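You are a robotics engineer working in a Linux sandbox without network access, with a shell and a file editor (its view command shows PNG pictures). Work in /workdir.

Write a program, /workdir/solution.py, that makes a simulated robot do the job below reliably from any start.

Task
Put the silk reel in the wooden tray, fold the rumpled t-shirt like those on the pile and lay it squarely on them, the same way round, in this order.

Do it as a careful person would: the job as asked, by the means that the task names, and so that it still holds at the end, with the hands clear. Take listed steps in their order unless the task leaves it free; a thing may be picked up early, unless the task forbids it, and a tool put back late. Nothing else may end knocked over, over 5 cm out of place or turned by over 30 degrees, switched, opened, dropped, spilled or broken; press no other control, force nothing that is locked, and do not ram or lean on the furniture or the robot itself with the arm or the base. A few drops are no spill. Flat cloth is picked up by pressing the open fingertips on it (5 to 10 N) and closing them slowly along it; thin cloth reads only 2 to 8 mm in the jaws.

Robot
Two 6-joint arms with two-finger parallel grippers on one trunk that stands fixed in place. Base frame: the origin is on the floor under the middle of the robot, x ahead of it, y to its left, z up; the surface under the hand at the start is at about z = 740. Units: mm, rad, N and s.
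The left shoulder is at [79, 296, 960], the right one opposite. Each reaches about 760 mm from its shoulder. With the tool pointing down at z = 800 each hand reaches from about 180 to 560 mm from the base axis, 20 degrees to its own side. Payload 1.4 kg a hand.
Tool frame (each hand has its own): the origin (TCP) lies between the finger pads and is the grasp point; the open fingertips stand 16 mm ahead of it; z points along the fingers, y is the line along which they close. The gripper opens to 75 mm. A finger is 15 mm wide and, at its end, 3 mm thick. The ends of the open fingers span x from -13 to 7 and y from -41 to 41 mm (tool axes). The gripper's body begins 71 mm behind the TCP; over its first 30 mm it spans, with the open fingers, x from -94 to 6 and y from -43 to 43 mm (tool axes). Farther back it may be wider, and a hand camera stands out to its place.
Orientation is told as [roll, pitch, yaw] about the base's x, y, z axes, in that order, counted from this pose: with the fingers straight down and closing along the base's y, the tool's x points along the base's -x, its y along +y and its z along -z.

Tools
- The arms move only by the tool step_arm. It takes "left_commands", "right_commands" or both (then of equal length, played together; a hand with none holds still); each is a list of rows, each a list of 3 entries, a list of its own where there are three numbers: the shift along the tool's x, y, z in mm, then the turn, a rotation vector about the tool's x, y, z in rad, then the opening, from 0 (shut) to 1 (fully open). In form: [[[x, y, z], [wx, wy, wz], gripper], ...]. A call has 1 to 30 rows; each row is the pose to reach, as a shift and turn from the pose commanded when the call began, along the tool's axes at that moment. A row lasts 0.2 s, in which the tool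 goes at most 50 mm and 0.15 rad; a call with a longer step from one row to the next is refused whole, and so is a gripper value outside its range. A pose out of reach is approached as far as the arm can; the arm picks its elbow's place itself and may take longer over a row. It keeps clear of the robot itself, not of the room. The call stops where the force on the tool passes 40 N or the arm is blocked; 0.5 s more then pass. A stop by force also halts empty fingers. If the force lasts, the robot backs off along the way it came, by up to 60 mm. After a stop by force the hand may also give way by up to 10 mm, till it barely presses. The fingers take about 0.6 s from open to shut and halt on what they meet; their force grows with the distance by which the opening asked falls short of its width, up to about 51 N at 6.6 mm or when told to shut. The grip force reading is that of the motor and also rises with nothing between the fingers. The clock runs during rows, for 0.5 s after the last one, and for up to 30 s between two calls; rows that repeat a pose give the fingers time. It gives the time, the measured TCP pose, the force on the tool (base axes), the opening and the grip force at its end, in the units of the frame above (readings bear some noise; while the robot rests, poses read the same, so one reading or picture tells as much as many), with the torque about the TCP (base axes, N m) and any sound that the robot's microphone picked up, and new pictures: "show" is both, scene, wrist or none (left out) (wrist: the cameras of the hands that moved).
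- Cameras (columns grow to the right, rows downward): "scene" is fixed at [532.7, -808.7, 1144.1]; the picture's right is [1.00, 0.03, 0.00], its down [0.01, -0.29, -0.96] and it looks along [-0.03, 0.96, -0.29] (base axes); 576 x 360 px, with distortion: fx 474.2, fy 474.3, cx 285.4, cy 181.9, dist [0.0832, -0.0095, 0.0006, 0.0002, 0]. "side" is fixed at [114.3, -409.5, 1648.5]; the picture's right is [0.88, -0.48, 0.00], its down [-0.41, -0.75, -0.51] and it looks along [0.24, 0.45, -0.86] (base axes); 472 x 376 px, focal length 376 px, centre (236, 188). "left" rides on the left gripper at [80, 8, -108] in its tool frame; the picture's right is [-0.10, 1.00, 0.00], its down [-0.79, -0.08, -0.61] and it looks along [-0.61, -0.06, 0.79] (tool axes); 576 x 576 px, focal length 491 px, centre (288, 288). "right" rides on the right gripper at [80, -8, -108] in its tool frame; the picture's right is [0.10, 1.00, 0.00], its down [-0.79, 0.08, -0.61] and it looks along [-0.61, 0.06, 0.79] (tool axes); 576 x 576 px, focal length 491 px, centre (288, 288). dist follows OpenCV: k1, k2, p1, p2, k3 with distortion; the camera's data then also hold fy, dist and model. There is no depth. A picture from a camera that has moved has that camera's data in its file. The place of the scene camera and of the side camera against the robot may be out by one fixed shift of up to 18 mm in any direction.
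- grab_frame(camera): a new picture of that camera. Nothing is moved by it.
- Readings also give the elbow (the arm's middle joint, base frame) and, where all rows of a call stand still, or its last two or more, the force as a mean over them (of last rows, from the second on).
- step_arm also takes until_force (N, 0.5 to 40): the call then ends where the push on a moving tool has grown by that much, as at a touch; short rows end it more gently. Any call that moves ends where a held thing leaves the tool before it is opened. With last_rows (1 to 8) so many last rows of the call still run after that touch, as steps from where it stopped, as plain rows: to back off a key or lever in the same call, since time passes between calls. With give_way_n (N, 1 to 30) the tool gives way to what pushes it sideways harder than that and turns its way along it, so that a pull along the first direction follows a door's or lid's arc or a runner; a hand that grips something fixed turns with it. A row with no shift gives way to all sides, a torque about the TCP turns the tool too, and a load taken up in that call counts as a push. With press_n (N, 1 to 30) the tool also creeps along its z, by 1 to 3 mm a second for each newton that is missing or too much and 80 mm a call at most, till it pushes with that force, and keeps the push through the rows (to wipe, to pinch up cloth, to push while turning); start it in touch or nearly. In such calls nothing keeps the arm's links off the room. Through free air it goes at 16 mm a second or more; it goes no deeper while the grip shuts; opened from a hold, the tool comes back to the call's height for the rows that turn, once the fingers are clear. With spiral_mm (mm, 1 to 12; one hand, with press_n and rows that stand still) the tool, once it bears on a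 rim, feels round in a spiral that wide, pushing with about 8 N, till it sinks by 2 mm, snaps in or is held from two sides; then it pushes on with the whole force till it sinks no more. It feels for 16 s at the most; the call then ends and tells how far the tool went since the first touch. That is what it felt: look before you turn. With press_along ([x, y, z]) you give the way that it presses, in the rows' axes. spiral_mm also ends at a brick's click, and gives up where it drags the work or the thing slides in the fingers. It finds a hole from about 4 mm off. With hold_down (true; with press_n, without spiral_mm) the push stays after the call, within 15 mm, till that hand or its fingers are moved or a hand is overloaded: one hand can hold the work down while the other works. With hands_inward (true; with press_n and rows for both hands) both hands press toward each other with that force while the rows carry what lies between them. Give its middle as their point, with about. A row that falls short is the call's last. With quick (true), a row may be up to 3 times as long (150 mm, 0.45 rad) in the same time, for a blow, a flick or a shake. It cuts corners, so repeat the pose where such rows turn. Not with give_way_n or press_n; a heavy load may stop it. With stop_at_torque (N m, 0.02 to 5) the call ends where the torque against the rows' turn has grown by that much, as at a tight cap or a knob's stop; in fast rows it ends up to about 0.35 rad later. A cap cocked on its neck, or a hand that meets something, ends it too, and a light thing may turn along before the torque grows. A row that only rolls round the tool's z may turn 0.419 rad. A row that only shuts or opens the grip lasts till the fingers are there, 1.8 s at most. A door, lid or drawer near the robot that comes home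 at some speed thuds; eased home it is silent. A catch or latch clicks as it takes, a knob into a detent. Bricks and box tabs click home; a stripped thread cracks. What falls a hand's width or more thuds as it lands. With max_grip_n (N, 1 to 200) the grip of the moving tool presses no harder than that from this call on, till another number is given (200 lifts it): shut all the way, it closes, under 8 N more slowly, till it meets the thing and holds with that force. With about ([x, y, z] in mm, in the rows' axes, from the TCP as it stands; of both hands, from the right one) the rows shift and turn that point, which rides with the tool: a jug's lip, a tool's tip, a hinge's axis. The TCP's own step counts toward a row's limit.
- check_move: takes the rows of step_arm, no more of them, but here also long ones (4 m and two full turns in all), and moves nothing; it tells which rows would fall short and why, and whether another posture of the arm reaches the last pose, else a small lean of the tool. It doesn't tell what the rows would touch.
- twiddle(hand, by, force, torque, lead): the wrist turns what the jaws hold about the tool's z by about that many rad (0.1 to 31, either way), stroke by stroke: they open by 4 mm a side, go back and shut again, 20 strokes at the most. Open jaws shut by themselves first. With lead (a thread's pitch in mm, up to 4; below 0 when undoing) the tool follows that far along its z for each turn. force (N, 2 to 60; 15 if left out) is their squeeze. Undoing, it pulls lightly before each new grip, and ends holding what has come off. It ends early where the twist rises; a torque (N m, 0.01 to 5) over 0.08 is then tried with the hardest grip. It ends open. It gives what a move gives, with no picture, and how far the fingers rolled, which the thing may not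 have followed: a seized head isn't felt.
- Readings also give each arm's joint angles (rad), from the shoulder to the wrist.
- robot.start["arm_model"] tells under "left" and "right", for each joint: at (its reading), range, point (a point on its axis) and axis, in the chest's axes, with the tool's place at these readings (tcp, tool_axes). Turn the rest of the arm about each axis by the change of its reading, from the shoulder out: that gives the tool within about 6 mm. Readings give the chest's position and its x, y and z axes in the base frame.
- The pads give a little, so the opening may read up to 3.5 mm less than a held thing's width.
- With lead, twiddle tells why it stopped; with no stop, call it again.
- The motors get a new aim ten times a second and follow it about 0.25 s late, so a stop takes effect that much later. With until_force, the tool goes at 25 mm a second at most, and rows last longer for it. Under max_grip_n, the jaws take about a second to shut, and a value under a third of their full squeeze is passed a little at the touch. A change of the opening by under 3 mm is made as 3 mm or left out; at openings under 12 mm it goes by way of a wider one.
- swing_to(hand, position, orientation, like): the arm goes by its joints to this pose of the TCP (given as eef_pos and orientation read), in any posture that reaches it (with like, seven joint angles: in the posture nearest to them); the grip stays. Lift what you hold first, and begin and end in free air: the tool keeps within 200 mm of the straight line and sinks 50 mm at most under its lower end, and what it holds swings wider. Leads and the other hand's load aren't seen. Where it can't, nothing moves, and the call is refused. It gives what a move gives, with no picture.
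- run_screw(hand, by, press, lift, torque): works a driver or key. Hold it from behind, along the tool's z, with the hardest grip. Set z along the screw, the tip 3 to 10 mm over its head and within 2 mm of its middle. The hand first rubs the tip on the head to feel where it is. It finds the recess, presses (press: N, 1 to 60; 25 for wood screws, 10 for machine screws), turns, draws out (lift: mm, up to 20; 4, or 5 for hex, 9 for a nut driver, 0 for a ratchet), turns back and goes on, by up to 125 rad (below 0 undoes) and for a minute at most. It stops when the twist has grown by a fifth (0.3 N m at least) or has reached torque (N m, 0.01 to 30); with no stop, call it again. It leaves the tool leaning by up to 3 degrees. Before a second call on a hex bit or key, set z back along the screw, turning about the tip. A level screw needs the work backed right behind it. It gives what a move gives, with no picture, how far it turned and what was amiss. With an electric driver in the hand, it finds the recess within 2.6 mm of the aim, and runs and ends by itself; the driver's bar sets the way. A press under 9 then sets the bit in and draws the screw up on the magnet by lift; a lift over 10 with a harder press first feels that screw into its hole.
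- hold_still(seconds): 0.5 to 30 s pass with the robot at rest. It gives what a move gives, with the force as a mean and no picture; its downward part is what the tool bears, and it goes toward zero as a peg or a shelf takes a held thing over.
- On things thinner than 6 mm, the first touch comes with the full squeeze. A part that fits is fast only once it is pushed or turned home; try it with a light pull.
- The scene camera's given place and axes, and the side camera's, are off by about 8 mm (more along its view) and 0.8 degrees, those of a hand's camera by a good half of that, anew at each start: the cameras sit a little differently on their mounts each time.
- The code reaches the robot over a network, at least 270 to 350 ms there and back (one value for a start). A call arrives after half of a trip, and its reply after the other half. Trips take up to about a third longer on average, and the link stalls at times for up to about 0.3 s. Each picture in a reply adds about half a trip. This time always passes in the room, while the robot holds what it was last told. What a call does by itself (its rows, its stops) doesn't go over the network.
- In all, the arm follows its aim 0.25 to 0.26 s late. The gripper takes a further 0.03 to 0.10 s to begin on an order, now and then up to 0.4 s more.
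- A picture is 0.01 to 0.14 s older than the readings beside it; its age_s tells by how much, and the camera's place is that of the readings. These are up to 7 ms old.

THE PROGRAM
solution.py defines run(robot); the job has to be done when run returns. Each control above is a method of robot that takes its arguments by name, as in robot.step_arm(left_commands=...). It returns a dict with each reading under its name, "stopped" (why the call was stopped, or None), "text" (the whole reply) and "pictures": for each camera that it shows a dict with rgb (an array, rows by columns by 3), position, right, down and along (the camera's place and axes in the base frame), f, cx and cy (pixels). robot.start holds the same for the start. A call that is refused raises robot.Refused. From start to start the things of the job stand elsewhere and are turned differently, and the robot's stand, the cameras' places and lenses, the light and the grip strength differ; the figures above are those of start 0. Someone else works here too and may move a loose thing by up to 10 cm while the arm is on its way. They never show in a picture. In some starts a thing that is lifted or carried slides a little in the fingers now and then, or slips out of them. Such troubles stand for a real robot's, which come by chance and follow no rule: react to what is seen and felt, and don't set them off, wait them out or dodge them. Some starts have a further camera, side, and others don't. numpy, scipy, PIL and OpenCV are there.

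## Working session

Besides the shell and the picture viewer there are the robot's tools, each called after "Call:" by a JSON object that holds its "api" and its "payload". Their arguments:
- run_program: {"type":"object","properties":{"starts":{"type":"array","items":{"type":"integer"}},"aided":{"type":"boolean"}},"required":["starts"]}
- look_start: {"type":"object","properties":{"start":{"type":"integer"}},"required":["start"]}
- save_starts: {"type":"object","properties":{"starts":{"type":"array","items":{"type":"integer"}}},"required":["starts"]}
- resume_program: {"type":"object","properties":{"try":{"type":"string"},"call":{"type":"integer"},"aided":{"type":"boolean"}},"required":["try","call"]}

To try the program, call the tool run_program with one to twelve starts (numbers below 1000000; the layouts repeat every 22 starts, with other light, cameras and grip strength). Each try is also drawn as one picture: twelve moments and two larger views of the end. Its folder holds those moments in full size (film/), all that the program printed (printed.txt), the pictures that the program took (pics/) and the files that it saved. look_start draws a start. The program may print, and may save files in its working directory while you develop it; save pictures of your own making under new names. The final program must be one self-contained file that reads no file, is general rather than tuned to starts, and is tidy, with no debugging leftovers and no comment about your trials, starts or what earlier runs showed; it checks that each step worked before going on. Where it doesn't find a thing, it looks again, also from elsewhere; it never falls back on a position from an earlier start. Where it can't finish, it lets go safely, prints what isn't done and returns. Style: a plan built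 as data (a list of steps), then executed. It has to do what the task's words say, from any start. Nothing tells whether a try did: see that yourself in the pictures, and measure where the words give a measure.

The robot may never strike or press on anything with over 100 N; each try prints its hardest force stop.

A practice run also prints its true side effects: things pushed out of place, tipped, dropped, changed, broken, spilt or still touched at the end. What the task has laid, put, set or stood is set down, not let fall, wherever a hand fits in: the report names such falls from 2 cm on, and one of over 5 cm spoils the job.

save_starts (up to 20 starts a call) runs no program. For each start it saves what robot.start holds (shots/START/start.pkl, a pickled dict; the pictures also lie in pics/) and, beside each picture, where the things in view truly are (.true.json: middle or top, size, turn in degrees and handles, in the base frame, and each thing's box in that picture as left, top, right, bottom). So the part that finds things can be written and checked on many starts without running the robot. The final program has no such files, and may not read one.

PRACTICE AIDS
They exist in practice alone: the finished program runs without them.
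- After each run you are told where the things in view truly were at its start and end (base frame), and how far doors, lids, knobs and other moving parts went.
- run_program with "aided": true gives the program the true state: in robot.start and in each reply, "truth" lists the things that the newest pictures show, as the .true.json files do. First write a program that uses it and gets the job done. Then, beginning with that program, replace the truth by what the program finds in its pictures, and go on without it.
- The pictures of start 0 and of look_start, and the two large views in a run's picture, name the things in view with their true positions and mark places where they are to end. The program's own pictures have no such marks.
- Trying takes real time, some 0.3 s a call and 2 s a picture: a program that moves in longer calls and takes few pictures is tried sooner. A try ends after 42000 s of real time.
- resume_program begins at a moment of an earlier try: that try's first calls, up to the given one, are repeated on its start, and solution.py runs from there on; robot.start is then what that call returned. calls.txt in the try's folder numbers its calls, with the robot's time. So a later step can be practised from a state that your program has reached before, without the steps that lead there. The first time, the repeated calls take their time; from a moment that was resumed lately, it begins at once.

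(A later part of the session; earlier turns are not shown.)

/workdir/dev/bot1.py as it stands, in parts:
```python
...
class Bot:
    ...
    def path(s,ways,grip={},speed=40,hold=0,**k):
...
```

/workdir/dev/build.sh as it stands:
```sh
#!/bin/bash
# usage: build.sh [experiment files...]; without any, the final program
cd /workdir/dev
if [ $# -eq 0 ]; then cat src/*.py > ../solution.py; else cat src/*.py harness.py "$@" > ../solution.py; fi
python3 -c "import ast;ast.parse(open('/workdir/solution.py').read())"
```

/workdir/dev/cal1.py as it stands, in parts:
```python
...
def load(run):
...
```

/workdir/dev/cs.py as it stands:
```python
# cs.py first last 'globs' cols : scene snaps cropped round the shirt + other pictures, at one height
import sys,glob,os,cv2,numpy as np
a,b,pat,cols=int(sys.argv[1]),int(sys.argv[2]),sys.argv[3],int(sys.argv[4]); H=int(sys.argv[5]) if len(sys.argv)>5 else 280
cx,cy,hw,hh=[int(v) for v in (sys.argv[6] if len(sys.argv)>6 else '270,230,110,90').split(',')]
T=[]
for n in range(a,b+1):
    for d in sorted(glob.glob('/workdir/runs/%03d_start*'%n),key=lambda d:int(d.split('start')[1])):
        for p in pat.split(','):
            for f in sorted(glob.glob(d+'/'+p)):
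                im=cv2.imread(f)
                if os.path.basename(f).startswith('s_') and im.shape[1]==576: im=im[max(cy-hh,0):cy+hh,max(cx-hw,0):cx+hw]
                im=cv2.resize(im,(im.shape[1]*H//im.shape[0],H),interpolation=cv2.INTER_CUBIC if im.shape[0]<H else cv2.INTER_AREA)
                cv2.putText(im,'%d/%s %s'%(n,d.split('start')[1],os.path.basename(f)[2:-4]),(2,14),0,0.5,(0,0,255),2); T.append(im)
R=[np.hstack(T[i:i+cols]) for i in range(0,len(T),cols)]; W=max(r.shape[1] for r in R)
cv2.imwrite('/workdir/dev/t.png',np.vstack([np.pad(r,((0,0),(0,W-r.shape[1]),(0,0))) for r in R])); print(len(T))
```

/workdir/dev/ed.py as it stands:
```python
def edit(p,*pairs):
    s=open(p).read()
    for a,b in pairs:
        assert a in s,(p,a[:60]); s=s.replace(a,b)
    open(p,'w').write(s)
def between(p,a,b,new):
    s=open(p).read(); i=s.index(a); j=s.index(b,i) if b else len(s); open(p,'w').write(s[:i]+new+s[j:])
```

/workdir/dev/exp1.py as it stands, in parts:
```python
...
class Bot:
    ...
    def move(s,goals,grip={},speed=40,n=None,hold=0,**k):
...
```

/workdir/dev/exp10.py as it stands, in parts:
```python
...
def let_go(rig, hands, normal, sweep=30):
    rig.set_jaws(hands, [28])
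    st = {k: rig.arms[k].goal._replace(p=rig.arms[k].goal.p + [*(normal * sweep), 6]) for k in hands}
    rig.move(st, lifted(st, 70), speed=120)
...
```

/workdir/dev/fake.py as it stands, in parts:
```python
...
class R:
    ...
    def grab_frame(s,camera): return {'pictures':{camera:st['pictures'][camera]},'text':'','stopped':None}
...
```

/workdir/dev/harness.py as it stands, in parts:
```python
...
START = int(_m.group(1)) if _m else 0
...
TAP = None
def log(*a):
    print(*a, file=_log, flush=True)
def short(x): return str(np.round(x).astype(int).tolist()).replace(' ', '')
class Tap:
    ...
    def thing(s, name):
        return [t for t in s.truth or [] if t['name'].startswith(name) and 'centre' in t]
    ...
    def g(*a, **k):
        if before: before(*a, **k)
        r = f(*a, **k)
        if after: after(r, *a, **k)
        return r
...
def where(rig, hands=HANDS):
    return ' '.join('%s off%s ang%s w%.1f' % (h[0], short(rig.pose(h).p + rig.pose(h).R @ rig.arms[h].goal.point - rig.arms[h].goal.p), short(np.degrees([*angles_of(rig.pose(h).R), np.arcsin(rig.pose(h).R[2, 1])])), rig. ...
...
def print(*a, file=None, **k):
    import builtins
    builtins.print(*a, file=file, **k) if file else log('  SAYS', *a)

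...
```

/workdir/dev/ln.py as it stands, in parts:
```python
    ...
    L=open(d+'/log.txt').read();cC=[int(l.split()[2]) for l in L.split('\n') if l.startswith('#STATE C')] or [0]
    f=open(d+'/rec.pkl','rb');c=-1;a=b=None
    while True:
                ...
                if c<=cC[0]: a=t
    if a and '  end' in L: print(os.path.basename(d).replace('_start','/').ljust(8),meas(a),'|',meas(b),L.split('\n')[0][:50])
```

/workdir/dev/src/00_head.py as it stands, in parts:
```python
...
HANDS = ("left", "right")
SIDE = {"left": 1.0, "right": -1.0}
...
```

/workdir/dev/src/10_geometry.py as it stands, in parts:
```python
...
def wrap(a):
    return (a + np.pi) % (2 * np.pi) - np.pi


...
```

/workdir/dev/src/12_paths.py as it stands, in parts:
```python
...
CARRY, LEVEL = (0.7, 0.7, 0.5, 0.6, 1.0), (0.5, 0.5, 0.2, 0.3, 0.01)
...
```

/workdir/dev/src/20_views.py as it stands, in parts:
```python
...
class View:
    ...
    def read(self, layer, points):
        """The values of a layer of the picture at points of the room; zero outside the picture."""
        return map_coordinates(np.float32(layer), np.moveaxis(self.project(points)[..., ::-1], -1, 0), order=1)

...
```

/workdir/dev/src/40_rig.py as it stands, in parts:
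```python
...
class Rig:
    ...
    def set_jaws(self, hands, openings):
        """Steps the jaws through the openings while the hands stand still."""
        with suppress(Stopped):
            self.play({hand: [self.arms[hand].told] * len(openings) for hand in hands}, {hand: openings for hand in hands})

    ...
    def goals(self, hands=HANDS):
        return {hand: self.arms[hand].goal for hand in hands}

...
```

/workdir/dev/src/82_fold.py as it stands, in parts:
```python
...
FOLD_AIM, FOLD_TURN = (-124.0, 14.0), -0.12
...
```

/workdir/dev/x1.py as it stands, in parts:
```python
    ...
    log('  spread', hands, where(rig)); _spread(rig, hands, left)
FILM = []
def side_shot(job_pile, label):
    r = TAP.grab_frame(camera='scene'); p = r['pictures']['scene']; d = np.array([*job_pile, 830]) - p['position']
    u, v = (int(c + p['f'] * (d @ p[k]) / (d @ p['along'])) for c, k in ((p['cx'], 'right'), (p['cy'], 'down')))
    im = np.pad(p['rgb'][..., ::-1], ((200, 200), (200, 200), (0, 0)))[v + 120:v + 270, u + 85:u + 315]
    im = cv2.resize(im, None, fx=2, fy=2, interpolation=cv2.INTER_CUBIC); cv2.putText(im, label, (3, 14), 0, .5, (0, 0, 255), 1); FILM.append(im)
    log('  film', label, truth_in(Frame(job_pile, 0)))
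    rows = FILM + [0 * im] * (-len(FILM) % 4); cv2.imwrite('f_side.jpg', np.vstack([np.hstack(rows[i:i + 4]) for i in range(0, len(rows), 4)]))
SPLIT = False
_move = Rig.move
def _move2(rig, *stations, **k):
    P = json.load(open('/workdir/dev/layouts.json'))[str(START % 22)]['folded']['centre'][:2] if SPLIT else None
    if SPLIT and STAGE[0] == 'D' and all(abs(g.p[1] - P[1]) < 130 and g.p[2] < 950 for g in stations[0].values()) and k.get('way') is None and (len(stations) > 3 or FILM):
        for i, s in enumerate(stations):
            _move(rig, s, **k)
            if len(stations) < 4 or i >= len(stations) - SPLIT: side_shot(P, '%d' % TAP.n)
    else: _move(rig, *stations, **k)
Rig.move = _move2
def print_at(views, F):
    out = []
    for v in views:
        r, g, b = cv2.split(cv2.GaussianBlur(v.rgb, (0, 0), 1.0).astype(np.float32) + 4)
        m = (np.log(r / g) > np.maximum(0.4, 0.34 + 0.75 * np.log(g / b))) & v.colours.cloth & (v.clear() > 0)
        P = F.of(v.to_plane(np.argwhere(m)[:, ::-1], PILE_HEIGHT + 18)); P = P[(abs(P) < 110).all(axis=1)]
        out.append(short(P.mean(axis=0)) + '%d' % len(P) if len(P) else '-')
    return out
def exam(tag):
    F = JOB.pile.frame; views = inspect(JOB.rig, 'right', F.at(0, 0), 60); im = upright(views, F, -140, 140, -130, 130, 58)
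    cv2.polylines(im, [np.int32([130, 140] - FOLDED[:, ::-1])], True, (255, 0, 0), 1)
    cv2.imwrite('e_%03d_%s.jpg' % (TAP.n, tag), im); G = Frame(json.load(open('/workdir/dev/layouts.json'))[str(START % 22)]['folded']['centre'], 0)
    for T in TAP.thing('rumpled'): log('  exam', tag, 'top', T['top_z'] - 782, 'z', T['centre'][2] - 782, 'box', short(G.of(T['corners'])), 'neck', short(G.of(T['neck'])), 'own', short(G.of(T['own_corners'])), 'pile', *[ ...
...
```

View /workdir/dev/t.png

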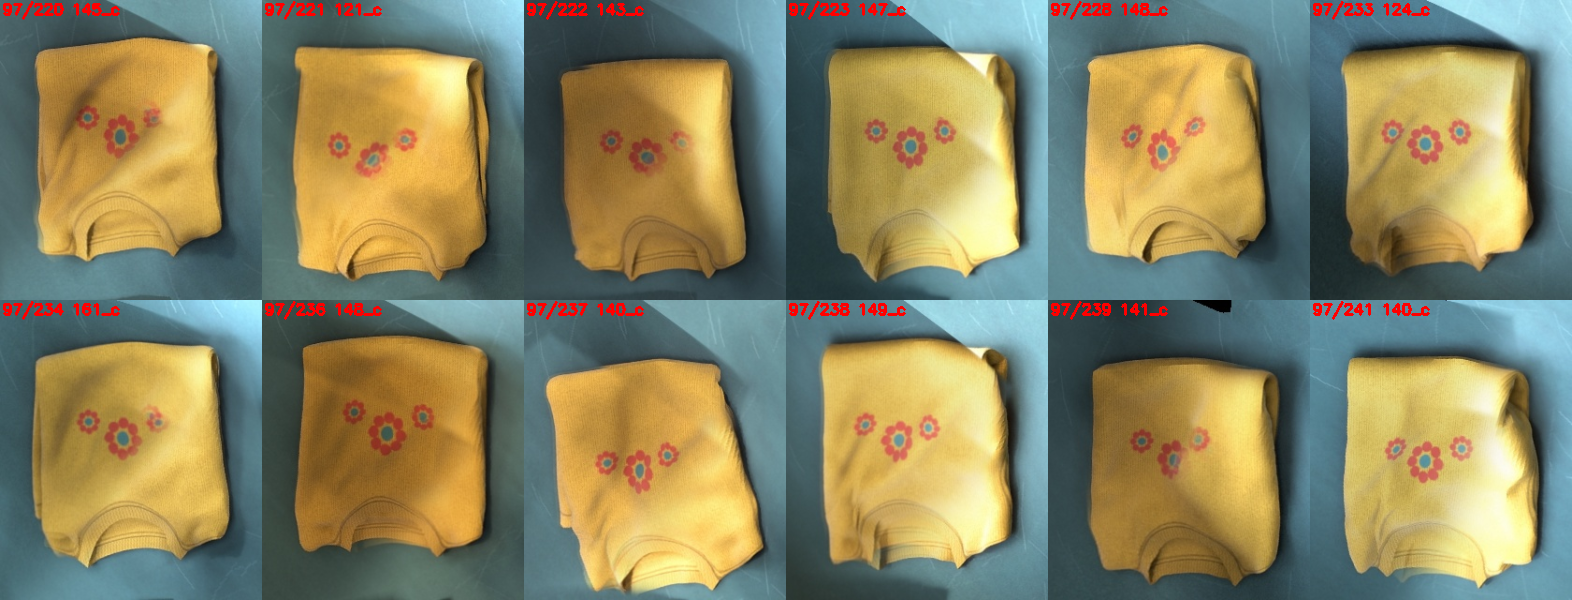

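```bash
cd /workdir/dev; python3 - <<'E'
s=open('ln.py').read()
s=s.replace("if a and '  end' in L","if a and b").replace("f=open(d+'/rec.pkl','rb')","cD=[int(l.split()[2]) for l in L.split('\\n') if l.startswith('#STATE D')] or [1e9]\n    if not os.path.exists(d+'/rec.pkl'): continue\n    f=open(d+'/rec.pkl','rb')").replace("                b=t\n","                if c<=cD[0]: b=t\n")
open('ln.py','w').write(s)
E
python3 ln.py 97 | cut -c1-112; for s in 220 237 239 241 223 234; do echo $s; sed -n '/^D t/,/^E t/p' ../runs/097_start$s/log.txt | grep "pinch\|hold\|spread"; done; sed -n '/^R t/,/^A t/p' ../runs/097_start234/log.txt | grep -v "^#"
```

```text
097/220  neck 209 sh 196 hem 166 155 w 193 193 top 37 | neck 176 sh 189 hem 167 130 w 194 176 top 54 TUGS = ((-6
097/221  neck 232 sh 220 hem 171 129 w 194 179 top 39 | neck 222 sh 214 hem 174 111 w 196 170 top 42 TUGS = ((25
097/222  neck 222 sh 209 hem 183 141 w 178 181 top 38 | neck 196 sh 193 hem 175 111 w 178 167 top 52 BEFORE = 'd
097/223  neck 228 sh 214 hem 181 171 w 183 194 top 43 | neck 197 sh 195 hem 171 143 w 192 184 top 42 TUGS = ((-6
097/228  neck 206 sh 195 hem 168 135 w 180 186 top 52 | neck 193 sh 181 hem 173 111 w 188 167 top 43 BEFORE = 'd
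097/233  neck 224 sh 208 hem 164 174 w 195 178 top 38 | neck 191 sh 197 hem 162 147 w 196 170 top 49 BEFORE = 'd
097/234  neck 208 sh 213 hem 166 160 w 188 156 top 39 | neck 201 sh 199 hem 173 156 w 196 189 top 36 TUGS = ((25
097/236  neck 211 sh 201 hem 176 174 w 192 194 top 36 | neck 187 sh 185 hem 161 152 w 187 186 top 49 TUGS = ((-6
097/237  neck 229 sh 213 hem 163 154 w 186 187 top 46 | neck 175 sh 207 hem 163 140 w 184 148 top 46 BEFORE = 'd
097/238  neck 226 sh 212 hem 169 172 w 186 187 top 40 | neck 201 sh 198 hem 164 153 w 185 176 top 45 BEFORE = 'd
097/239  neck 220 sh 213 hem 174 165 w 192 181 top 39 | neck 171 sh 206 hem 173 147 w 196 168 top 45 BEFORE = 'd
097/241  neck 230 sh 217 hem 155 160 w 185 185 top 52 | neck 199 sh 201 hem 149 136 w 185 167 top 51 BEFORE = 'd
220
  pinch l-2 r+0 l off[18,-6,1] ang[70,-17,-4] w8.4 r off[-9,13,2] ang[51,32,2] w8.0
  hold l off[1,-3,-4] ang[40,65,-15] w8.0 r off[-11,5,-3] ang[57,39,17] w7.6
  spread ('left', 'right') l off[-6,-6,4] ang[-4,28,-20] w8.0 r off[0,7,0] ang[-7,22,10] w7.6
237
  pinch l-4 r+4 l off[21,-8,4] ang[68,-15,-5] w7.7 r off[-12,4,3] ang[66,40,3] w8.8
  hold l off[6,-3,-2] ang[64,11,-24] w7.1 r off[-15,9,-7] ang[61,38,4] w8.7
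  spread ('left', 'right') l off[-8,-6,3] ang[-4,50,-39] w7.0 r off[-2,9,-2] ang[-3,24,1] w8.2
239
  pinch l-4 r-4 l off[23,-10,5] ang[61,-9,-6] w9.0 r off[-8,14,4] ang[43,35,2] w9.0
  hold l off[1,-4,-5] ang[40,69,-19] w8.6 r off[-13,7,-1] ang[51,40,24] w8.6
  spread ('left', 'right') l off[-6,-7,4] ang[0,31,-18] w8.2 r off[-1,7,0] ang[-9,22,10] w8.2
241
  pinch l+4 r-2 l off[14,-15,4] ang[40,-4,-5] w8.8 r off[-2,13,4] ang[28,23,2] w6.4
  pinch r-28 r off[-2,16,3] ang[11,20,4] w8.4
  hold l off[-2,-2,-7] ang[33,14,-13] w8.4 r off[-2,2,-3] ang[18,11,28] w8.0
  spread ['left'] l off[-13,-5,-2] ang[-5,64,-62] w8.0 r off[-2,5,0] ang[-4,24,2] w8.0
  spread ['right'] l off[-2,1,-2] ang[-4,54,-47] w49.6 r off[-2,5,-2] ang[-7,23,-1] w8.0
223
  pinch l-4 r+2 l off[19,-9,4] ang[66,-15,-5] w10.4 r off[-8,9,7] ang[55,32,3] w8.6
  hold l off[3,-2,-5] ang[56,11,-22] w10.1 r off[-8,4,-4] ang[52,34,9] w7.9
  spread ('left', 'right') l off[-9,-6,9] ang[-4,45,-35] w9.4 r off[-1,5,-2] ang[-4,23,1] w7.6
234
  pinch l-0 r+0 l off[17,-12,0] ang[52,-14,-5] w8.7 r off[-12,12,2] ang[48,27,3] w8.4
  hold l off[5,-9,-1] ang[47,20,-19] w8.4 r off[-10,7,1] ang[46,29,14] w8.1
  spread ('left', 'right') l off[-7,-10,5] ang[-2,33,-23] w8.4 r off[1,8,-1] ang[-2,23,6] w8.1
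R t 23.8
   tray [371,462] 174  true [392,457,750]
   silk reel [520,-220] 0  true [536,-225,761]
  carry left to [371,462] [-48,27,43]
  hold l off[-5,1,-12] ang[-49,54,0] w0.0
  SAYS Could not put the silk reel in the tray: the left hand is empty.
   tray [371,461] 174  true [392,457,750]
   silk reel [513,-290] 0  true [527,-296,761]
  carry right to [400,-170] [1,21,17]
  hold r off[-3,1,-1] ang[1,17,0] w30.7
  hold r off[-2,2,2] ang[21,17,0] w30.7
   silk reel [395,-169] 0  true [412,-171,761]
  carry left to [371,461] [-54,27,43]
  hold l off[-2,2,-5] ang[-55,42,0] w29.9
  hold l off[-2,-4,-1] ang[28,43,0] w29.9
   silk reel [373,461] 0  true [386,454,766]
   tray [371,462] 174  true [392,457,750]
  seen 5 area 97 a -196..188 [-76,40] [-106,152] [-222,220] [-104,114] sides [225,367,290,322] top 54 TRUE [[-65,160],[-181,-67],[69,-225],[62,213],[190,12]]
A t 150.0
```

```bash
cd /workdir/dev; ls ../runs/*/f_side.jpg; ls ../runs/097_start239/ ../runs/097_start239/film; sed -n '/^D t/,/^E t/p' ../runs/097_start239/log.txt | grep "^#" | tr '\n' ';' | cut -c1-1500
```

```text
../runs/087_start55/f_side.jpg
../runs/097_start239/:
cal.pkl
calls.txt
e_177_D.jpg
e_189_drag.jpg
e_223_E.jpg
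film
film.png
log.txt
o_076_s.jpg
o_099_a.jpg
o_118_b.jpg
o_141_c.jpg
p_078_Al.jpg
p_078_Ar.jpg
p_101_Bl.jpg
p_101_Br.jpg
p_122_Cl.jpg
p_122_Cr.jpg
p_147_Dl.jpg
p_147_Dr.jpg
pics
printed.txt
rec.pkl
s_223_end.jpg
solution.py
state_A.pkl
state_B.pkl
state_C.pkl
state_D.pkl
state_E.pkl
state_R.pkl
state_S.pkl

../runs/097_start239/film:
00_0s.png
01_26s.png
02_49s.png
03_71s.png
04_97s.png
05_118s.png
06_155s.png
07_186s.png
08_233s.png
09_297s.png
10_352s.png
11_399s.png
#143 step_arm real 3 t 274.8 w 74.9 74.9  ;#145 step_arm real 2 t 277.9 w 74.9 74.9  ;#147 step_arm real 3 t 282.4 w 72.2 62.0  ;#149 step_arm real 5 t 284.7 w 72.2 62.0  ;#151 step_arm real 15 t 286.4 w 71.8 62.0  ;#152 step_arm real 52 t 288.5 w 71.8 62.0  ;#153 step_arm real 297 t 297.0 w 9.0 9.0  ;#155 step_arm real 89 t 300.2 w 8.6 8.6  ;#159 step_arm real 115 t 306.3 w 8.6 8.6  ;#161 step_arm real 111 t 311.2 w 8.2 8.2  ;#163 step_arm real 80 t 314.9 w 8.2 8.2  ;#164 step_arm real 31 t 316.1 w 17.9 17.9  ;#166 step_arm real 46 t 319.0 w 50.3 50.3  ;#167 step_arm real 19 t 320.1 w 50.3 50.3  ;#169 step_arm real 27 t 322.4 w 50.3 50.3  ;#171 step_arm real 3 t 326.4 w 74.9 74.9  ;#173 step_arm real 2 t 329.4 w 74.9 74.9  ;#175 step_arm real 2 t 332.6 w 74.9 74.9  ;#177 step_arm real 2 t 335.6 w 74.9 74.9  ;#STATE D 177;
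```

View /workdir/runs/087_start55/f_side.jpg

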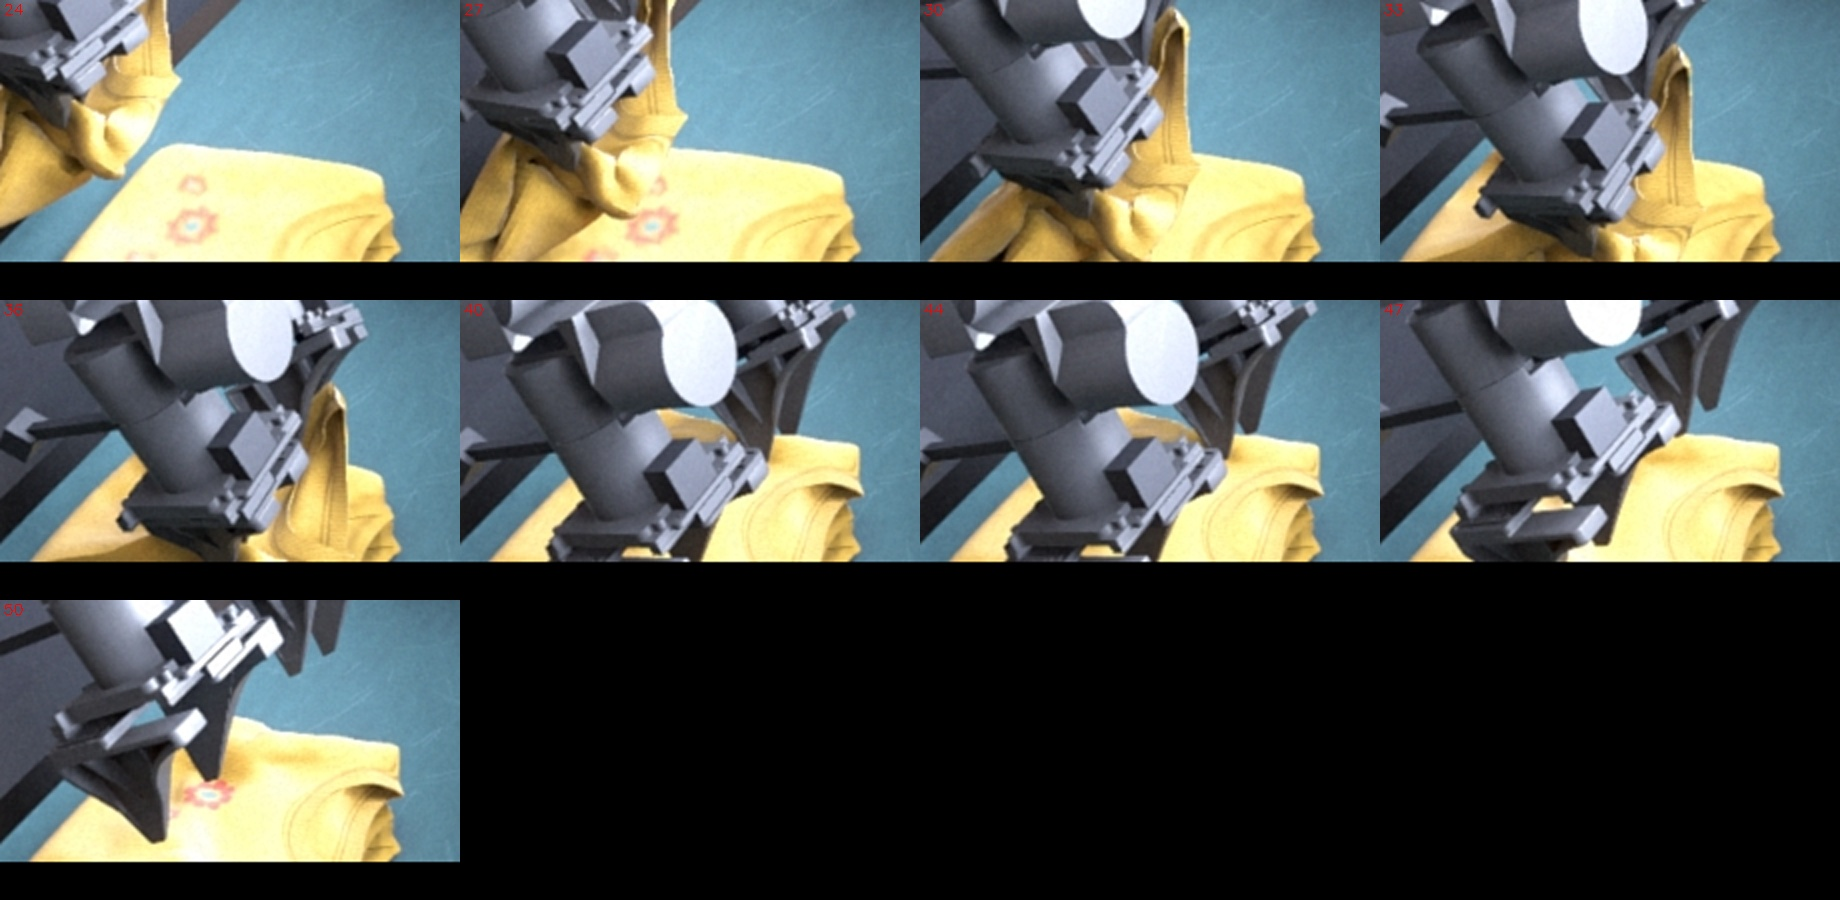

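```bash
cd /workdir/dev; cat > nk.py <<'E'
import sys,glob,pickle,json,numpy as np
from scipy.spatial.transform import Rotation as R_
for a in sys.argv[1:]:
    d='/workdir/runs/'+a; s=int(a.split('start')[1]); P=np.array(json.load(open('layouts.json'))[str(s%22)]['folded']['centre'][:2]+[782]); f=open(d+'/rec.pkl','rb'); c=-1; print(a)
    while True:
        try: n,k,r=pickle.load(f);c+=1
        except EOFError: break
        if 'left_eef_pos' in r: tips=[np.array(r[h+'_eef_pos'])+R_.from_euler('xyz',r[h+'_orientation']).as_matrix()@np.diag([-1,1,-1])@[-2,0,16]-P for h in('left','right')]; w=r['left_gripper_width']
        for t in r.get('truth') or []:
            if t['name'].startswith('rumpled') and 'corners' in t and n=='grab_frame': print(c,'tips',*[np.round(x).astype(int) for x in tips],'w %.0f'%w,'neck',np.array(t['neck'])-P,'fold',np.sort(np.array(t['corners'])[:,0]-P[0])[:2])
E
python3 nk.py 087_start55
```

```text
087_start55
25 tips [-87  53 140] [-86 -42 111] w 8 neck [-45.  21. 166.] fold [-171. -156.]
28 tips [-54  51 113] [-52 -43  84] w 8 neck [-13.  19. 142.] fold [-140. -121.]
31 tips [-16  49  79] [-14 -46  53] w 8 neck [ 28.  19. 107.] fold [-132. -112.]
34 tips [13 48 52] [ 16 -48  28] w 8 neck [61. 20. 77.] fold [-112. -108.]
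37 tips [41 42 27] [ 34 -53  22] w 8 neck [90. 14. 50.] fold [-101.  -85.]
41 tips [45 81 20] [ 35 -88  20] w 50 neck [100.  19.   1.] fold [-104.  -88.]
45 tips [44 82 22] [ 33 -88  20] w 50 neck [100.  18.   1.] fold [-104.  -88.]
48 tips [45 83 46] [ 35 -88  50] w 50 neck [100.  18.   1.] fold [-104.  -88.]
51 tips [ 47  82 102] [ 34 -88 104] w 50 neck [100.  18.   1.] fold [-104.  -88.]
62 tips [  7 588 205] [-140  -38  207] w 75 neck [100.  18.   1.] fold [-104.  -88.]
```

```bash
cd /workdir/dev; python3 - <<'E'
s=open('x1.py').read()
a=s.index('FILM = []'); b=s.index('def print_at')
s=s[:a]+'''FILM = []
def shot(label):
    P = np.array(json.load(open('/workdir/dev/layouts.json'))[str(START % 22)]['folded']['centre'][:2] + [782])
    p = TAP.grab_frame(camera='scene')['pictures']['scene']; d = P + [55, 0, 25] - p['position']
    u, v = (int(c + p['f'] * (d @ p[k]) / (d @ p['along'])) for c, k in ((p['cx'], 'right'), (p['cy'], 'down'))); k = int(85 * p['f'] / (d @ p['along']))
    im = cv2.resize(np.pad(p['rgb'][..., ::-1], ((200, 200), (200, 200), (0, 0)))[v + 200 - k:v + 200 + k, u + 200 - k:u + 200 + k], (300, 300), interpolation=cv2.INTER_CUBIC)
    cv2.putText(im, label, (3, 14), 0, .5, (0, 0, 255), 1); T = TAP.thing('rumpled')[0]
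    w = cv2.resize(TAP.grab_frame(camera='right')['pictures']['right']['rgb'][:360, :360, ::-1], (300, 300), interpolation=cv2.INTER_AREA); FILM.append(np.vstack([im, w]))
    log('  film', label, 'neck', short(T['neck'] - P), 'fold', short(np.sort(np.array(T['corners'])[:, 0])[:2] - P[0]), where(JOB.rig))
    cv2.imwrite('f_side.jpg', np.hstack(FILM))
def nudge(da=0, du=0, dh=0, tilt=None, hands=HANDS, **k):
    rig, F = JOB.rig, JOB.pile.frame
    rig.move({h: g._replace(p=g.p + [*(da * F.along + SIDE[h] * du * F.across), dh], slack=CARRY, yaw=wrap(F.angle) + FOLD_TURN, tilt=0.3 if tilt is None else tilt[HANDS.index(h)]) for h, g in rig.goals(hands).items()}, **{'speed': 40, **k})
def release(back=0, tilt=None):
    JOB.rig.set_jaws(HANDS, [18.0]); shot('loose'); nudge(-back / 2, 15, speed=25, jaws=34.0, tilt=tilt); shot('half'); nudge(-back / 2, 15, speed=25, jaws=50.0, tilt=tilt); shot('spread'); let_go(JOB.rig, 50.0); exam('D')
'''+s[b:]
open('x1.py','w').write(s)
E
./build.sh x1.py; printf '097_start239 D - shot("end"); release()\n' > queue.txt; sed -n 160,166p ../runs/097_start239/calls.txt | cut -c1-150
```

```text
160 306.7 s check_move
161 311.2 s step_arm
162 311.6 s check_move
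163 314.9 s step_arm
164 316.1 s step_arm
165 316.6 s check_move
166 319.0 s step_arm
```

Call:
{"api": "resume_program", "payload": {"try": "097_start239", "call": 163, "aided": true}}

```text
start 239: the program ran to its end; ended at 338 s after 22 calls; force stops 0; side effects: none; picture: runs/098_start239/film.png
truly, at the start (base frame, mm): silk reel middle [572.0, -228.0, 761.0], turned -115.0 degrees; wooden tray top [401.0, 534.0, 744.0], turned -55.0 degrees; rumpled t-shirt middle [431.0, 155.0, 748.0], its own corners (two of the hem, then the upper outer ends) [[353.0, 304.0, 742.0], [236.0, 77.0, 742.0], [484.0, -82.0, 743.0], [480.0, 356.0, 741.0]], the middle of its top edge [607.0, 154.0, 742.0], 67% lying open; shoulder piece middle [272.0, -505.0, 753.0], turned -77.0 degrees; neck disc middle [369.0, -505.0, 744.0], turned -90.0 degrees; folded yellow t-shirt middle [388.0, -217.0, 771.0], turned -89.0 degrees; folded yellow t-shirt middle [399.0, -224.0, 750.0], turned -91.0 degrees; form slice middle [368.0, -622.0, 753.0], turned -95.0 degrees; form slice middle [468.0, -622.0, 753.0], turned -97.0 degrees; wooden tray middle [401.0, 534.0, 750.0], turned -55.0 degrees
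truly, at the end (base frame, mm): silk reel middle [404.0, 538.0, 766.0], turned -28.0 degrees; wooden tray top [401.0, 534.0, 744.0], turned -55.0 degrees; rumpled t-shirt middle [377.0, -222.0, 797.0], its own corners (two of the hem, then the upper outer ends) [[459.0, -188.0, 793.0], [433.0, -255.0, 788.0], [422.0, -184.0, 798.0], [387.0, -205.0, 786.0]], the middle of its top edge [457.0, -211.0, 783.0], 27% lying open; folded yellow t-shirt middle [388.0, -217.0, 771.0], turned -89.0 degrees; folded yellow t-shirt middle [399.0, -224.0, 750.0], turned -91.0 degrees; wooden tray middle [401.0, 534.0, 750.0], turned -55.0 degrees; neck disc middle [369.0, -505.0, 744.0], turned -90.0 degrees; shoulder piece middle [272.0, -505.0, 753.0], turned -77.0 degrees
```

```bash
cd /workdir/dev; grep -v "^#" ../runs/098_start239/log.txt
```

```text
097_start239 D shot("end"); release() 
  matches 99 room 708 742 True
  film end neck [78,13,7] fold [-96,-95] l off[-1,-2,2] ang[0,30,-19] w8.2 r off[0,2,0] ang[-9,21,11] w8.2
  film loose neck [70,13,3] fold [-97,-97] l off[-1,-2,2] ang[0,30,-19] w17.9 r off[0,2,0] ang[-9,21,11] w17.9
  film half neck [67,9,2] fold [-100,-99] l off[0,0,-3] ang[0,29,-15] w33.9 r off[0,1,0] ang[-9,22,8] w33.9
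  film spread neck [68,7,1] fold [-101,-100] l off[0,1,-5] ang[-1,28,-12] w49.9 r off[-1,1,0] ang[-9,22,5] w50.3
  down l off[0,1,-5] ang[-1,28,-12] w49.9 r off[-1,1,0] ang[-9,22,5] w50.3
  exam D top 46.0 z 15.0 box [[101,81],[-100,92],[-101,-104],[104,-84]] neck [69,6] own [[71,29],[45,-38],[34,33],[-1,12]] pile [0,0] print [-24,-14]2038 [-22,-13]2297
```

View /workdir/runs/098_start239/f_side.jpg

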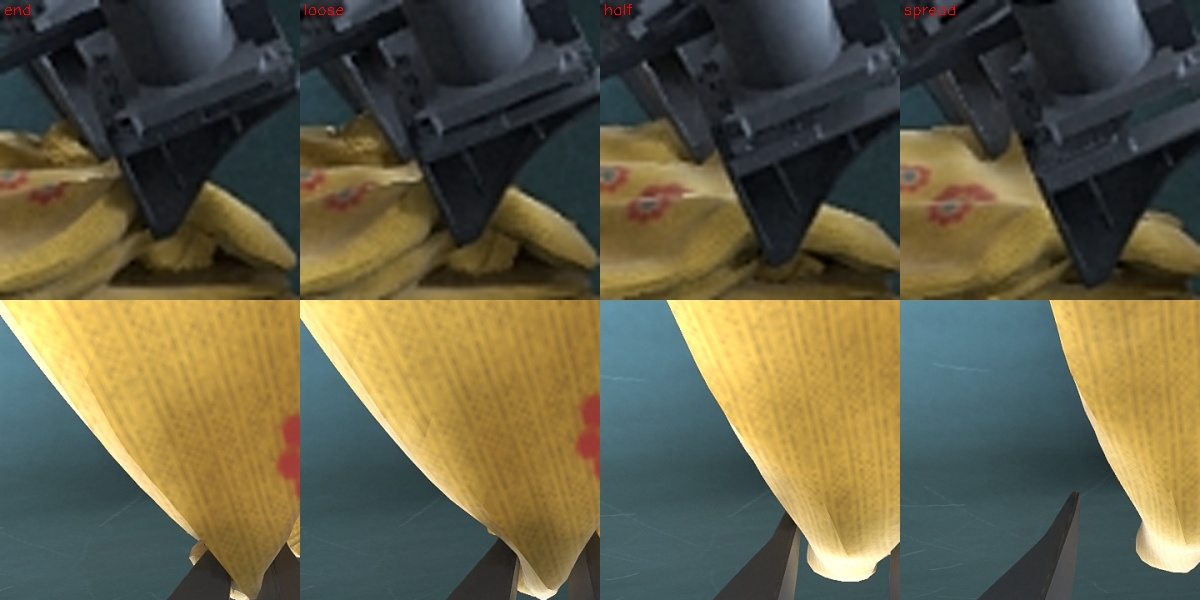

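```bash
cd /workdir/dev; python3 - <<'E'
from ed import edit
edit('x1.py', ("""    w = cv2.resize(TAP.grab_frame(camera='right')['pictures']['right']['rgb'][:360, :360, ::-1], (300, 300), interpolation=cv2.INTER_AREA); FILM.append(np.vstack([im, w]))""", "    FILM.append(im)"))
E
./build.sh x1.py; cat > queue.txt <<'E'
097_start239 D - nudge(dh=6, tilt=(0.5, 1.0)); shot("tilted"); release(tilt=(0.4, 0.7))
097_start239 D - nudge(-28); shot("back"); nudge(28); shot("forth"); release()
097_start239 D - nudge(-6, 10, 30); shot("up"); nudge(6, 0, -30); shot("down"); release()
E
```

```text
(no output)
```

Call:
{"api": "resume_program", "payload": {"try": "097_start239", "call": 163, "aided": true}}

```text
start 239: the program ran to its end; ended at 337 s after 20 calls; force stops 0; side effects: none; picture: runs/099_start239/film.png
truly, at the start (base frame, mm): silk reel middle [572.0, -228.0, 761.0], turned -115.0 degrees; wooden tray top [401.0, 534.0, 744.0], turned -55.0 degrees; rumpled t-shirt middle [431.0, 155.0, 748.0], its own corners (two of the hem, then the upper outer ends) [[353.0, 304.0, 742.0], [236.0, 77.0, 742.0], [484.0, -82.0, 743.0], [480.0, 356.0, 741.0]], the middle of its top edge [607.0, 154.0, 742.0], 67% lying open; shoulder piece middle [272.0, -505.0, 753.0], turned -77.0 degrees; neck disc middle [369.0, -505.0, 744.0], turned -90.0 degrees; folded yellow t-shirt middle [388.0, -217.0, 771.0], turned -89.0 degrees; folded yellow t-shirt middle [399.0, -224.0, 750.0], turned -91.0 degrees; form slice middle [368.0, -622.0, 753.0], turned -95.0 degrees; form slice middle [468.0, -622.0, 753.0], turned -97.0 degrees; wooden tray middle [401.0, 534.0, 750.0], turned -55.0 degrees
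truly, at the end (base frame, mm): silk reel middle [404.0, 538.0, 766.0], turned -28.0 degrees; wooden tray top [401.0, 534.0, 744.0], turned -55.0 degrees; rumpled t-shirt middle [377.0, -221.0, 797.0], its own corners (two of the hem, then the upper outer ends) [[457.0, -186.0, 795.0], [433.0, -253.0, 788.0], [421.0, -182.0, 799.0], [387.0, -205.0, 786.0]], the middle of its top edge [471.0, -205.0, 784.0], 27% lying open; folded yellow t-shirt middle [388.0, -217.0, 771.0], turned -89.0 degrees; folded yellow t-shirt middle [399.0, -224.0, 750.0], turned -91.0 degrees; wooden tray middle [401.0, 534.0, 750.0], turned -55.0 degrees; neck disc middle [369.0, -505.0, 744.0], turned -90.0 degrees; shoulder piece middle [272.0, -505.0, 753.0], turned -77.0 degrees
```

Call:
{"api": "resume_program", "payload": {"try": "097_start239", "call": 163, "aided": true}}

```text
start 239: the program ran to its end; ended at 341 s after 23 calls; force stops 0; side effects: none; picture: runs/100_start239/film.png
truly, at the start (base frame, mm): silk reel middle [572.0, -228.0, 761.0], turned -115.0 degrees; wooden tray top [401.0, 534.0, 744.0], turned -55.0 degrees; rumpled t-shirt middle [431.0, 155.0, 748.0], its own corners (two of the hem, then the upper outer ends) [[353.0, 304.0, 742.0], [236.0, 77.0, 742.0], [484.0, -82.0, 743.0], [480.0, 356.0, 741.0]], the middle of its top edge [607.0, 154.0, 742.0], 67% lying open; shoulder piece middle [272.0, -505.0, 753.0], turned -77.0 degrees; neck disc middle [369.0, -505.0, 744.0], turned -90.0 degrees; folded yellow t-shirt middle [388.0, -217.0, 771.0], turned -89.0 degrees; folded yellow t-shirt middle [399.0, -224.0, 750.0], turned -91.0 degrees; form slice middle [368.0, -622.0, 753.0], turned -95.0 degrees; form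 slice middle [468.0, -622.0, 753.0], turned -97.0 degrees; wooden tray middle [401.0, 534.0, 750.0], turned -55.0 degrees
truly, at the end (base frame, mm): silk reel middle [404.0, 538.0, 766.0], turned -28.0 degrees; wooden tray top [401.0, 534.0, 744.0], turned -55.0 degrees; rumpled t-shirt middle [375.0, -225.0, 797.0], its own corners (two of the hem, then the upper outer ends) [[456.0, -192.0, 794.0], [431.0, -262.0, 787.0], [420.0, -186.0, 799.0], [386.0, -210.0, 786.0]], the middle of its top edge [476.0, -211.0, 783.0], 27% lying open; folded yellow t-shirt middle [388.0, -217.0, 771.0], turned -89.0 degrees; folded yellow t-shirt middle [399.0, -224.0, 750.0], turned -91.0 degrees; wooden tray middle [401.0, 534.0, 750.0], turned -55.0 degrees; neck disc middle [369.0, -505.0, 744.0], turned -90.0 degrees; shoulder piece middle [272.0, -505.0, 753.0], turned -77.0 degrees
```

Call:
{"api": "resume_program", "payload": {"try": "097_start239", "call": 163, "aided": true}}

```text
start 239: the program ran to its end; ended at 341 s after 23 calls; force stops 0; side effects: none; picture: runs/101_start239/film.png
truly, at the start (base frame, mm): silk reel middle [572.0, -228.0, 761.0], turned -115.0 degrees; wooden tray top [401.0, 534.0, 744.0], turned -55.0 degrees; rumpled t-shirt middle [431.0, 155.0, 748.0], its own corners (two of the hem, then the upper outer ends) [[353.0, 304.0, 742.0], [236.0, 77.0, 742.0], [484.0, -82.0, 743.0], [480.0, 356.0, 741.0]], the middle of its top edge [607.0, 154.0, 742.0], 67% lying open; shoulder piece middle [272.0, -505.0, 753.0], turned -77.0 degrees; neck disc middle [369.0, -505.0, 744.0], turned -90.0 degrees; folded yellow t-shirt middle [388.0, -217.0, 771.0], turned -89.0 degrees; folded yellow t-shirt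 middle [399.0, -224.0, 750.0], turned -91.0 degrees; form slice middle [368.0, -622.0, 753.0], turned -95.0 degrees; form slice middle [468.0, -622.0, 753.0], turned -97.0 degrees; wooden tray middle [401.0, 534.0, 750.0], turned -55.0 degrees
truly, at the end (base frame, mm): silk reel middle [404.0, 538.0, 766.0], turned -28.0 degrees; wooden tray top [401.0, 534.0, 744.0], turned -55.0 degrees; rumpled t-shirt middle [381.0, -228.0, 797.0], its own corners (two of the hem, then the upper outer ends) [[462.0, -192.0, 792.0], [438.0, -265.0, 790.0], [425.0, -191.0, 799.0], [395.0, -208.0, 786.0]], the middle of its top edge [479.0, -220.0, 784.0], 27% lying open; folded yellow t-shirt middle [388.0, -217.0, 771.0], turned -89.0 degrees; folded yellow t-shirt middle [399.0, -224.0, 750.0], turned -91.0 degrees; wooden tray middle [401.0, 534.0, 750.0], turned -55.0 degrees; neck disc middle [369.0, -505.0, 744.0], turned -90.0 degrees; shoulder piece middle [272.0, -505.0, 753.0], turned -77.0 degrees
```

```bash
cd /workdir/dev; for n in 099 100 101; do grep -v "^#\|matches\|  down l" ../runs/${n}_start239/log.txt; done; python3 cs.py 99 101 'f_side.jpg,e_*.jpg' 2 260
```

```text
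097_start239 D nudge(dh=6, tilt=(0.5, 1.0)); shot("tilted"); release(tilt=(0.4, 0.7)) 
  film tilted neck [84,13,9] fold [-96,-95] l off[-1,-1,-3] ang[0,30,-19] w8.2 r off[-1,2,0] ang[-10,23,14] w8.2
  film loose neck [79,12,1] fold [-98,-97] l off[-2,0,-4] ang[0,30,-19] w17.9 r off[-1,1,0] ang[-10,23,14] w17.9
  film half neck [82,12,1] fold [-101,-100] l off[-1,2,-7] ang[-1,29,-15] w33.9 r off[-1,0,0] ang[-10,25,10] w33.9
  film spread neck [83,12,2] fold [-101,-100] l off[-2,3,-4] ang[-1,29,-12] w49.9 r off[-1,0,0] ang[-10,26,8] w50.3
  exam D top 50.0 z 15.0 box [[98,87],[-101,92],[-101,-104],[102,-85]] neck [83,12] own [[69,31],[45,-36],[33,35],[-1,12]] pile [0,0] print [-23,-14]1920 [-23,-11]2751
097_start239 D nudge(-28); shot("back"); nudge(28); shot("forth"); release() 
  film back neck [65,10,6] fold [-110,-109] l off[4,-4,2] ang[-1,28,-18] w8.2 r off[3,2,1] ang[-12,17,13] w8.2
  film forth neck [85,11,8] fold [-99,-99] l off[-3,-3,2] ang[0,29,-19] w8.2 r off[-4,2,-2] ang[-11,18,13] w8.2
  film loose neck [84,11,1] fold [-101,-100] l off[-5,-4,2] ang[0,29,-19] w17.9 r off[-4,1,-2] ang[-11,19,13] w17.9
  film half neck [85,8,1] fold [-102,-101] l off[1,-2,-2] ang[-1,29,-15] w33.9 r off[-3,2,-4] ang[-10,19,9] w33.9
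  film spread neck [87,6,1] fold [-104,-101] l off[0,-2,-1] ang[-1,28,-12] w49.9 r off[-2,3,-3] ang[-10,20,6] w50.3
  exam D top 49.0 z 15.0 box [[98,78],[-102,90],[-104,-106],[100,-94]] neck [88,6] own [[68,25],[43,-45],[32,31],[-2,7]] pile [0,0] print [-27,-17]2058 [-25,-16]2533
097_start239 D nudge(-6, 10, 30); shot("up"); nudge(6, 0, -30); shot("down"); release() 
  film up neck [84,10,40] fold [-99,-89] l off[-1,-10,1] ang[-2,31,-18] w8.2 r off[1,8,1] ang[-8,23,10] w8.2
  film down neck [87,12,13] fold [-97,-88] l off[-1,-11,8] ang[-1,31,-18] w8.2 r off[1,8,0] ang[-8,21,9] w8.2
  film loose neck [82,12,2] fold [-98,-91] l off[1,-8,7] ang[-1,31,-17] w17.9 r off[1,5,0] ang[-9,21,8] w18.3
  film half neck [86,4,1] fold [-98,-94] l off[0,-1,-1] ang[-1,28,-13] w33.9 r off[1,2,-1] ang[-9,21,5] w34.3
  film spread neck [88,-3,1] fold [-97,-96] l off[0,0,-3] ang[-2,27,-10] w50.3 r off[-1,3,-2] ang[-9,21,3] w50.3
  exam D top 50.0 z 15.0 box [[100,76],[-97,87],[-98,-109],[101,-103]] neck [91,-3] own [[74,25],[50,-48],[37,26],[7,9]] pile [0,0] print [-24,-23]1868 [-22,-21]2326
6
```

View /workdir/dev/t.png

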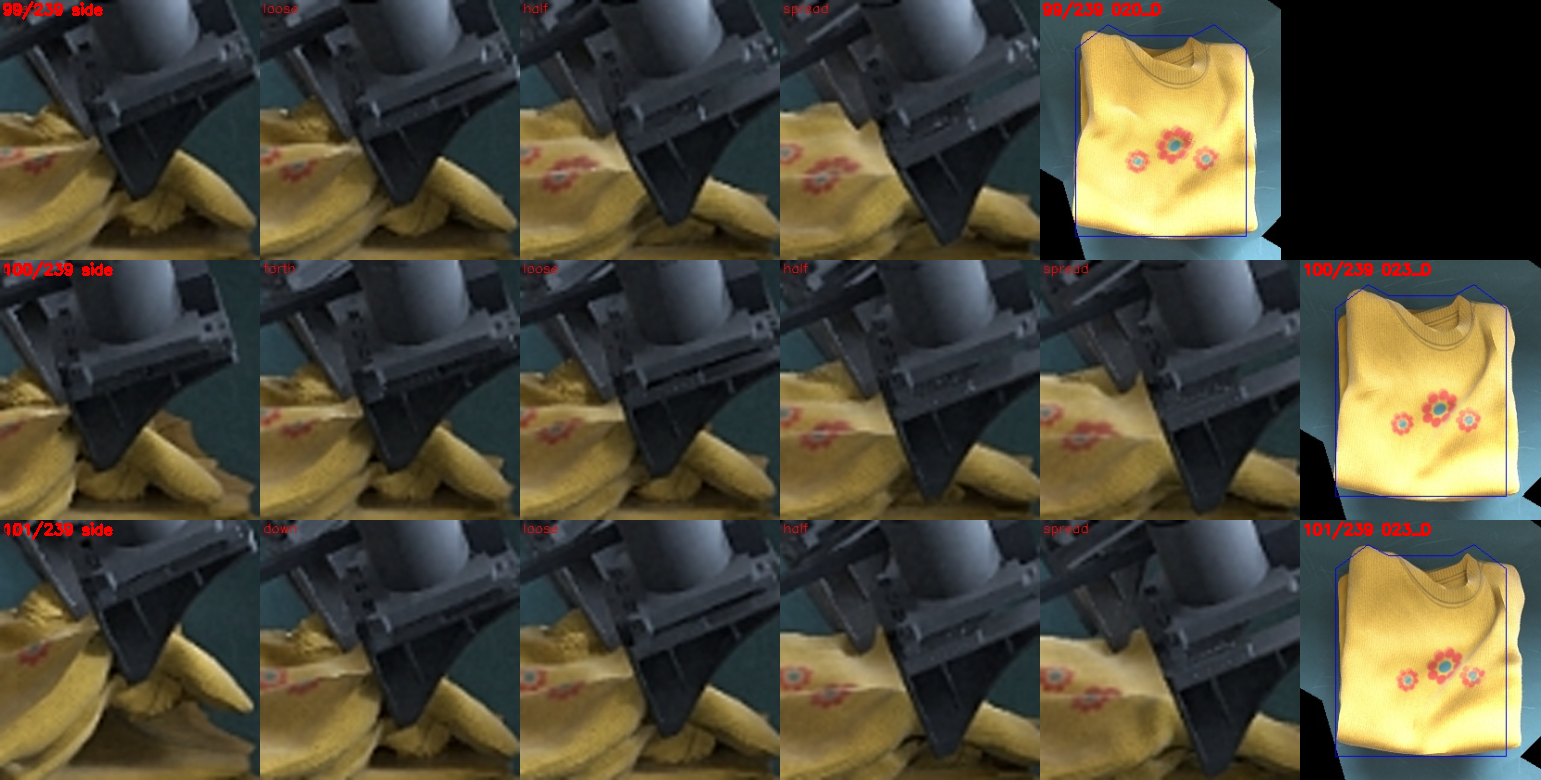

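```bash
cd /workdir/dev; cat > queue.txt <<'E'
097_start239 D - nudge(-3, 0, 25); nudge(15, 0, 0); shot("over"); nudge(-22, 0, -33); shot("down"); release()
097_start239 D - nudge(-3, 0, 25); nudge(15, 0, 0); shot("over"); nudge(-10, 0, -27); shot("down"); release(back=24)
E
```

```text
(no output)
```

Call:
{"api": "resume_program", "payload": {"try": "097_start239", "call": 163, "aided": true}}

```text
start 239: the program ran to its end; ended at 343 s after 25 calls; force stops 0; side effects: none; picture: runs/102_start239/film.png
truly, at the start (base frame, mm): silk reel middle [572.0, -228.0, 761.0], turned -115.0 degrees; wooden tray top [401.0, 534.0, 744.0], turned -55.0 degrees; rumpled t-shirt middle [431.0, 155.0, 748.0], its own corners (two of the hem, then the upper outer ends) [[353.0, 304.0, 742.0], [236.0, 77.0, 742.0], [484.0, -82.0, 743.0], [480.0, 356.0, 741.0]], the middle of its top edge [607.0, 154.0, 742.0], 67% lying open; shoulder piece middle [272.0, -505.0, 753.0], turned -77.0 degrees; neck disc middle [369.0, -505.0, 744.0], turned -90.0 degrees; folded yellow t-shirt middle [388.0, -217.0, 771.0], turned -89.0 degrees; folded yellow t-shirt middle [399.0, -224.0, 750.0], turned -91.0 degrees; form slice middle [368.0, -622.0, 753.0], turned -95.0 degrees; form slice middle [468.0, -622.0, 753.0], turned -97.0 degrees; wooden tray middle [401.0, 534.0, 750.0], turned -55.0 degrees
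truly, at the end (base frame, mm): silk reel middle [404.0, 538.0, 766.0], turned -28.0 degrees; wooden tray top [401.0, 534.0, 744.0], turned -55.0 degrees; rumpled t-shirt middle [381.0, -224.0, 798.0], its own corners (two of the hem, then the upper outer ends) [[459.0, -191.0, 805.0], [430.0, -259.0, 787.0], [419.0, -185.0, 799.0], [404.0, -208.0, 786.0]], the middle of its top edge [473.0, -215.0, 783.0], 26% lying open; folded yellow t-shirt middle [388.0, -217.0, 771.0], turned -89.0 degrees; folded yellow t-shirt middle [399.0, -224.0, 750.0], turned -91.0 degrees; wooden tray middle [401.0, 534.0, 750.0], turned -55.0 degrees; neck disc middle [369.0, -505.0, 744.0], turned -90.0 degrees; shoulder piece middle [272.0, -505.0, 753.0], turned -77.0 degrees
```

Call:
{"api": "resume_program", "payload": {"try": "097_start239", "call": 163, "aided": true}}

```text
start 239: the program ran to its end; ended at 343 s after 25 calls; force stops 0; side effects: none; picture: runs/103_start239/film.png
truly, at the start (base frame, mm): silk reel middle [572.0, -228.0, 761.0], turned -115.0 degrees; wooden tray top [401.0, 534.0, 744.0], turned -55.0 degrees; rumpled t-shirt middle [431.0, 155.0, 748.0], its own corners (two of the hem, then the upper outer ends) [[353.0, 304.0, 742.0], [236.0, 77.0, 742.0], [484.0, -82.0, 743.0], [480.0, 356.0, 741.0]], the middle of its top edge [607.0, 154.0, 742.0], 67% lying open; shoulder piece middle [272.0, -505.0, 753.0], turned -77.0 degrees; neck disc middle [369.0, -505.0, 744.0], turned -90.0 degrees; folded yellow t-shirt middle [388.0, -217.0, 771.0], turned -89.0 degrees; folded yellow t-shirt middle [399.0, -224.0, 750.0], turned -91.0 degrees; form slice middle [368.0, -622.0, 753.0], turned -95.0 degrees; form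 slice middle [468.0, -622.0, 753.0], turned -97.0 degrees; wooden tray middle [401.0, 534.0, 750.0], turned -55.0 degrees
truly, at the end (base frame, mm): silk reel middle [404.0, 538.0, 766.0], turned -28.0 degrees; wooden tray top [401.0, 534.0, 744.0], turned -55.0 degrees; rumpled t-shirt middle [382.0, -227.0, 798.0], its own corners (two of the hem, then the upper outer ends) [[467.0, -192.0, 797.0], [432.0, -263.0, 791.0], [423.0, -188.0, 801.0], [404.0, -209.0, 786.0]], the middle of its top edge [479.0, -228.0, 783.0], 25% lying open; folded yellow t-shirt middle [388.0, -217.0, 771.0], turned -89.0 degrees; folded yellow t-shirt middle [399.0, -224.0, 750.0], turned -91.0 degrees; wooden tray middle [401.0, 534.0, 750.0], turned -55.0 degrees; neck disc middle [369.0, -505.0, 744.0], turned -90.0 degrees; shoulder piece middle [272.0, -505.0, 753.0], turned -77.0 degrees
```

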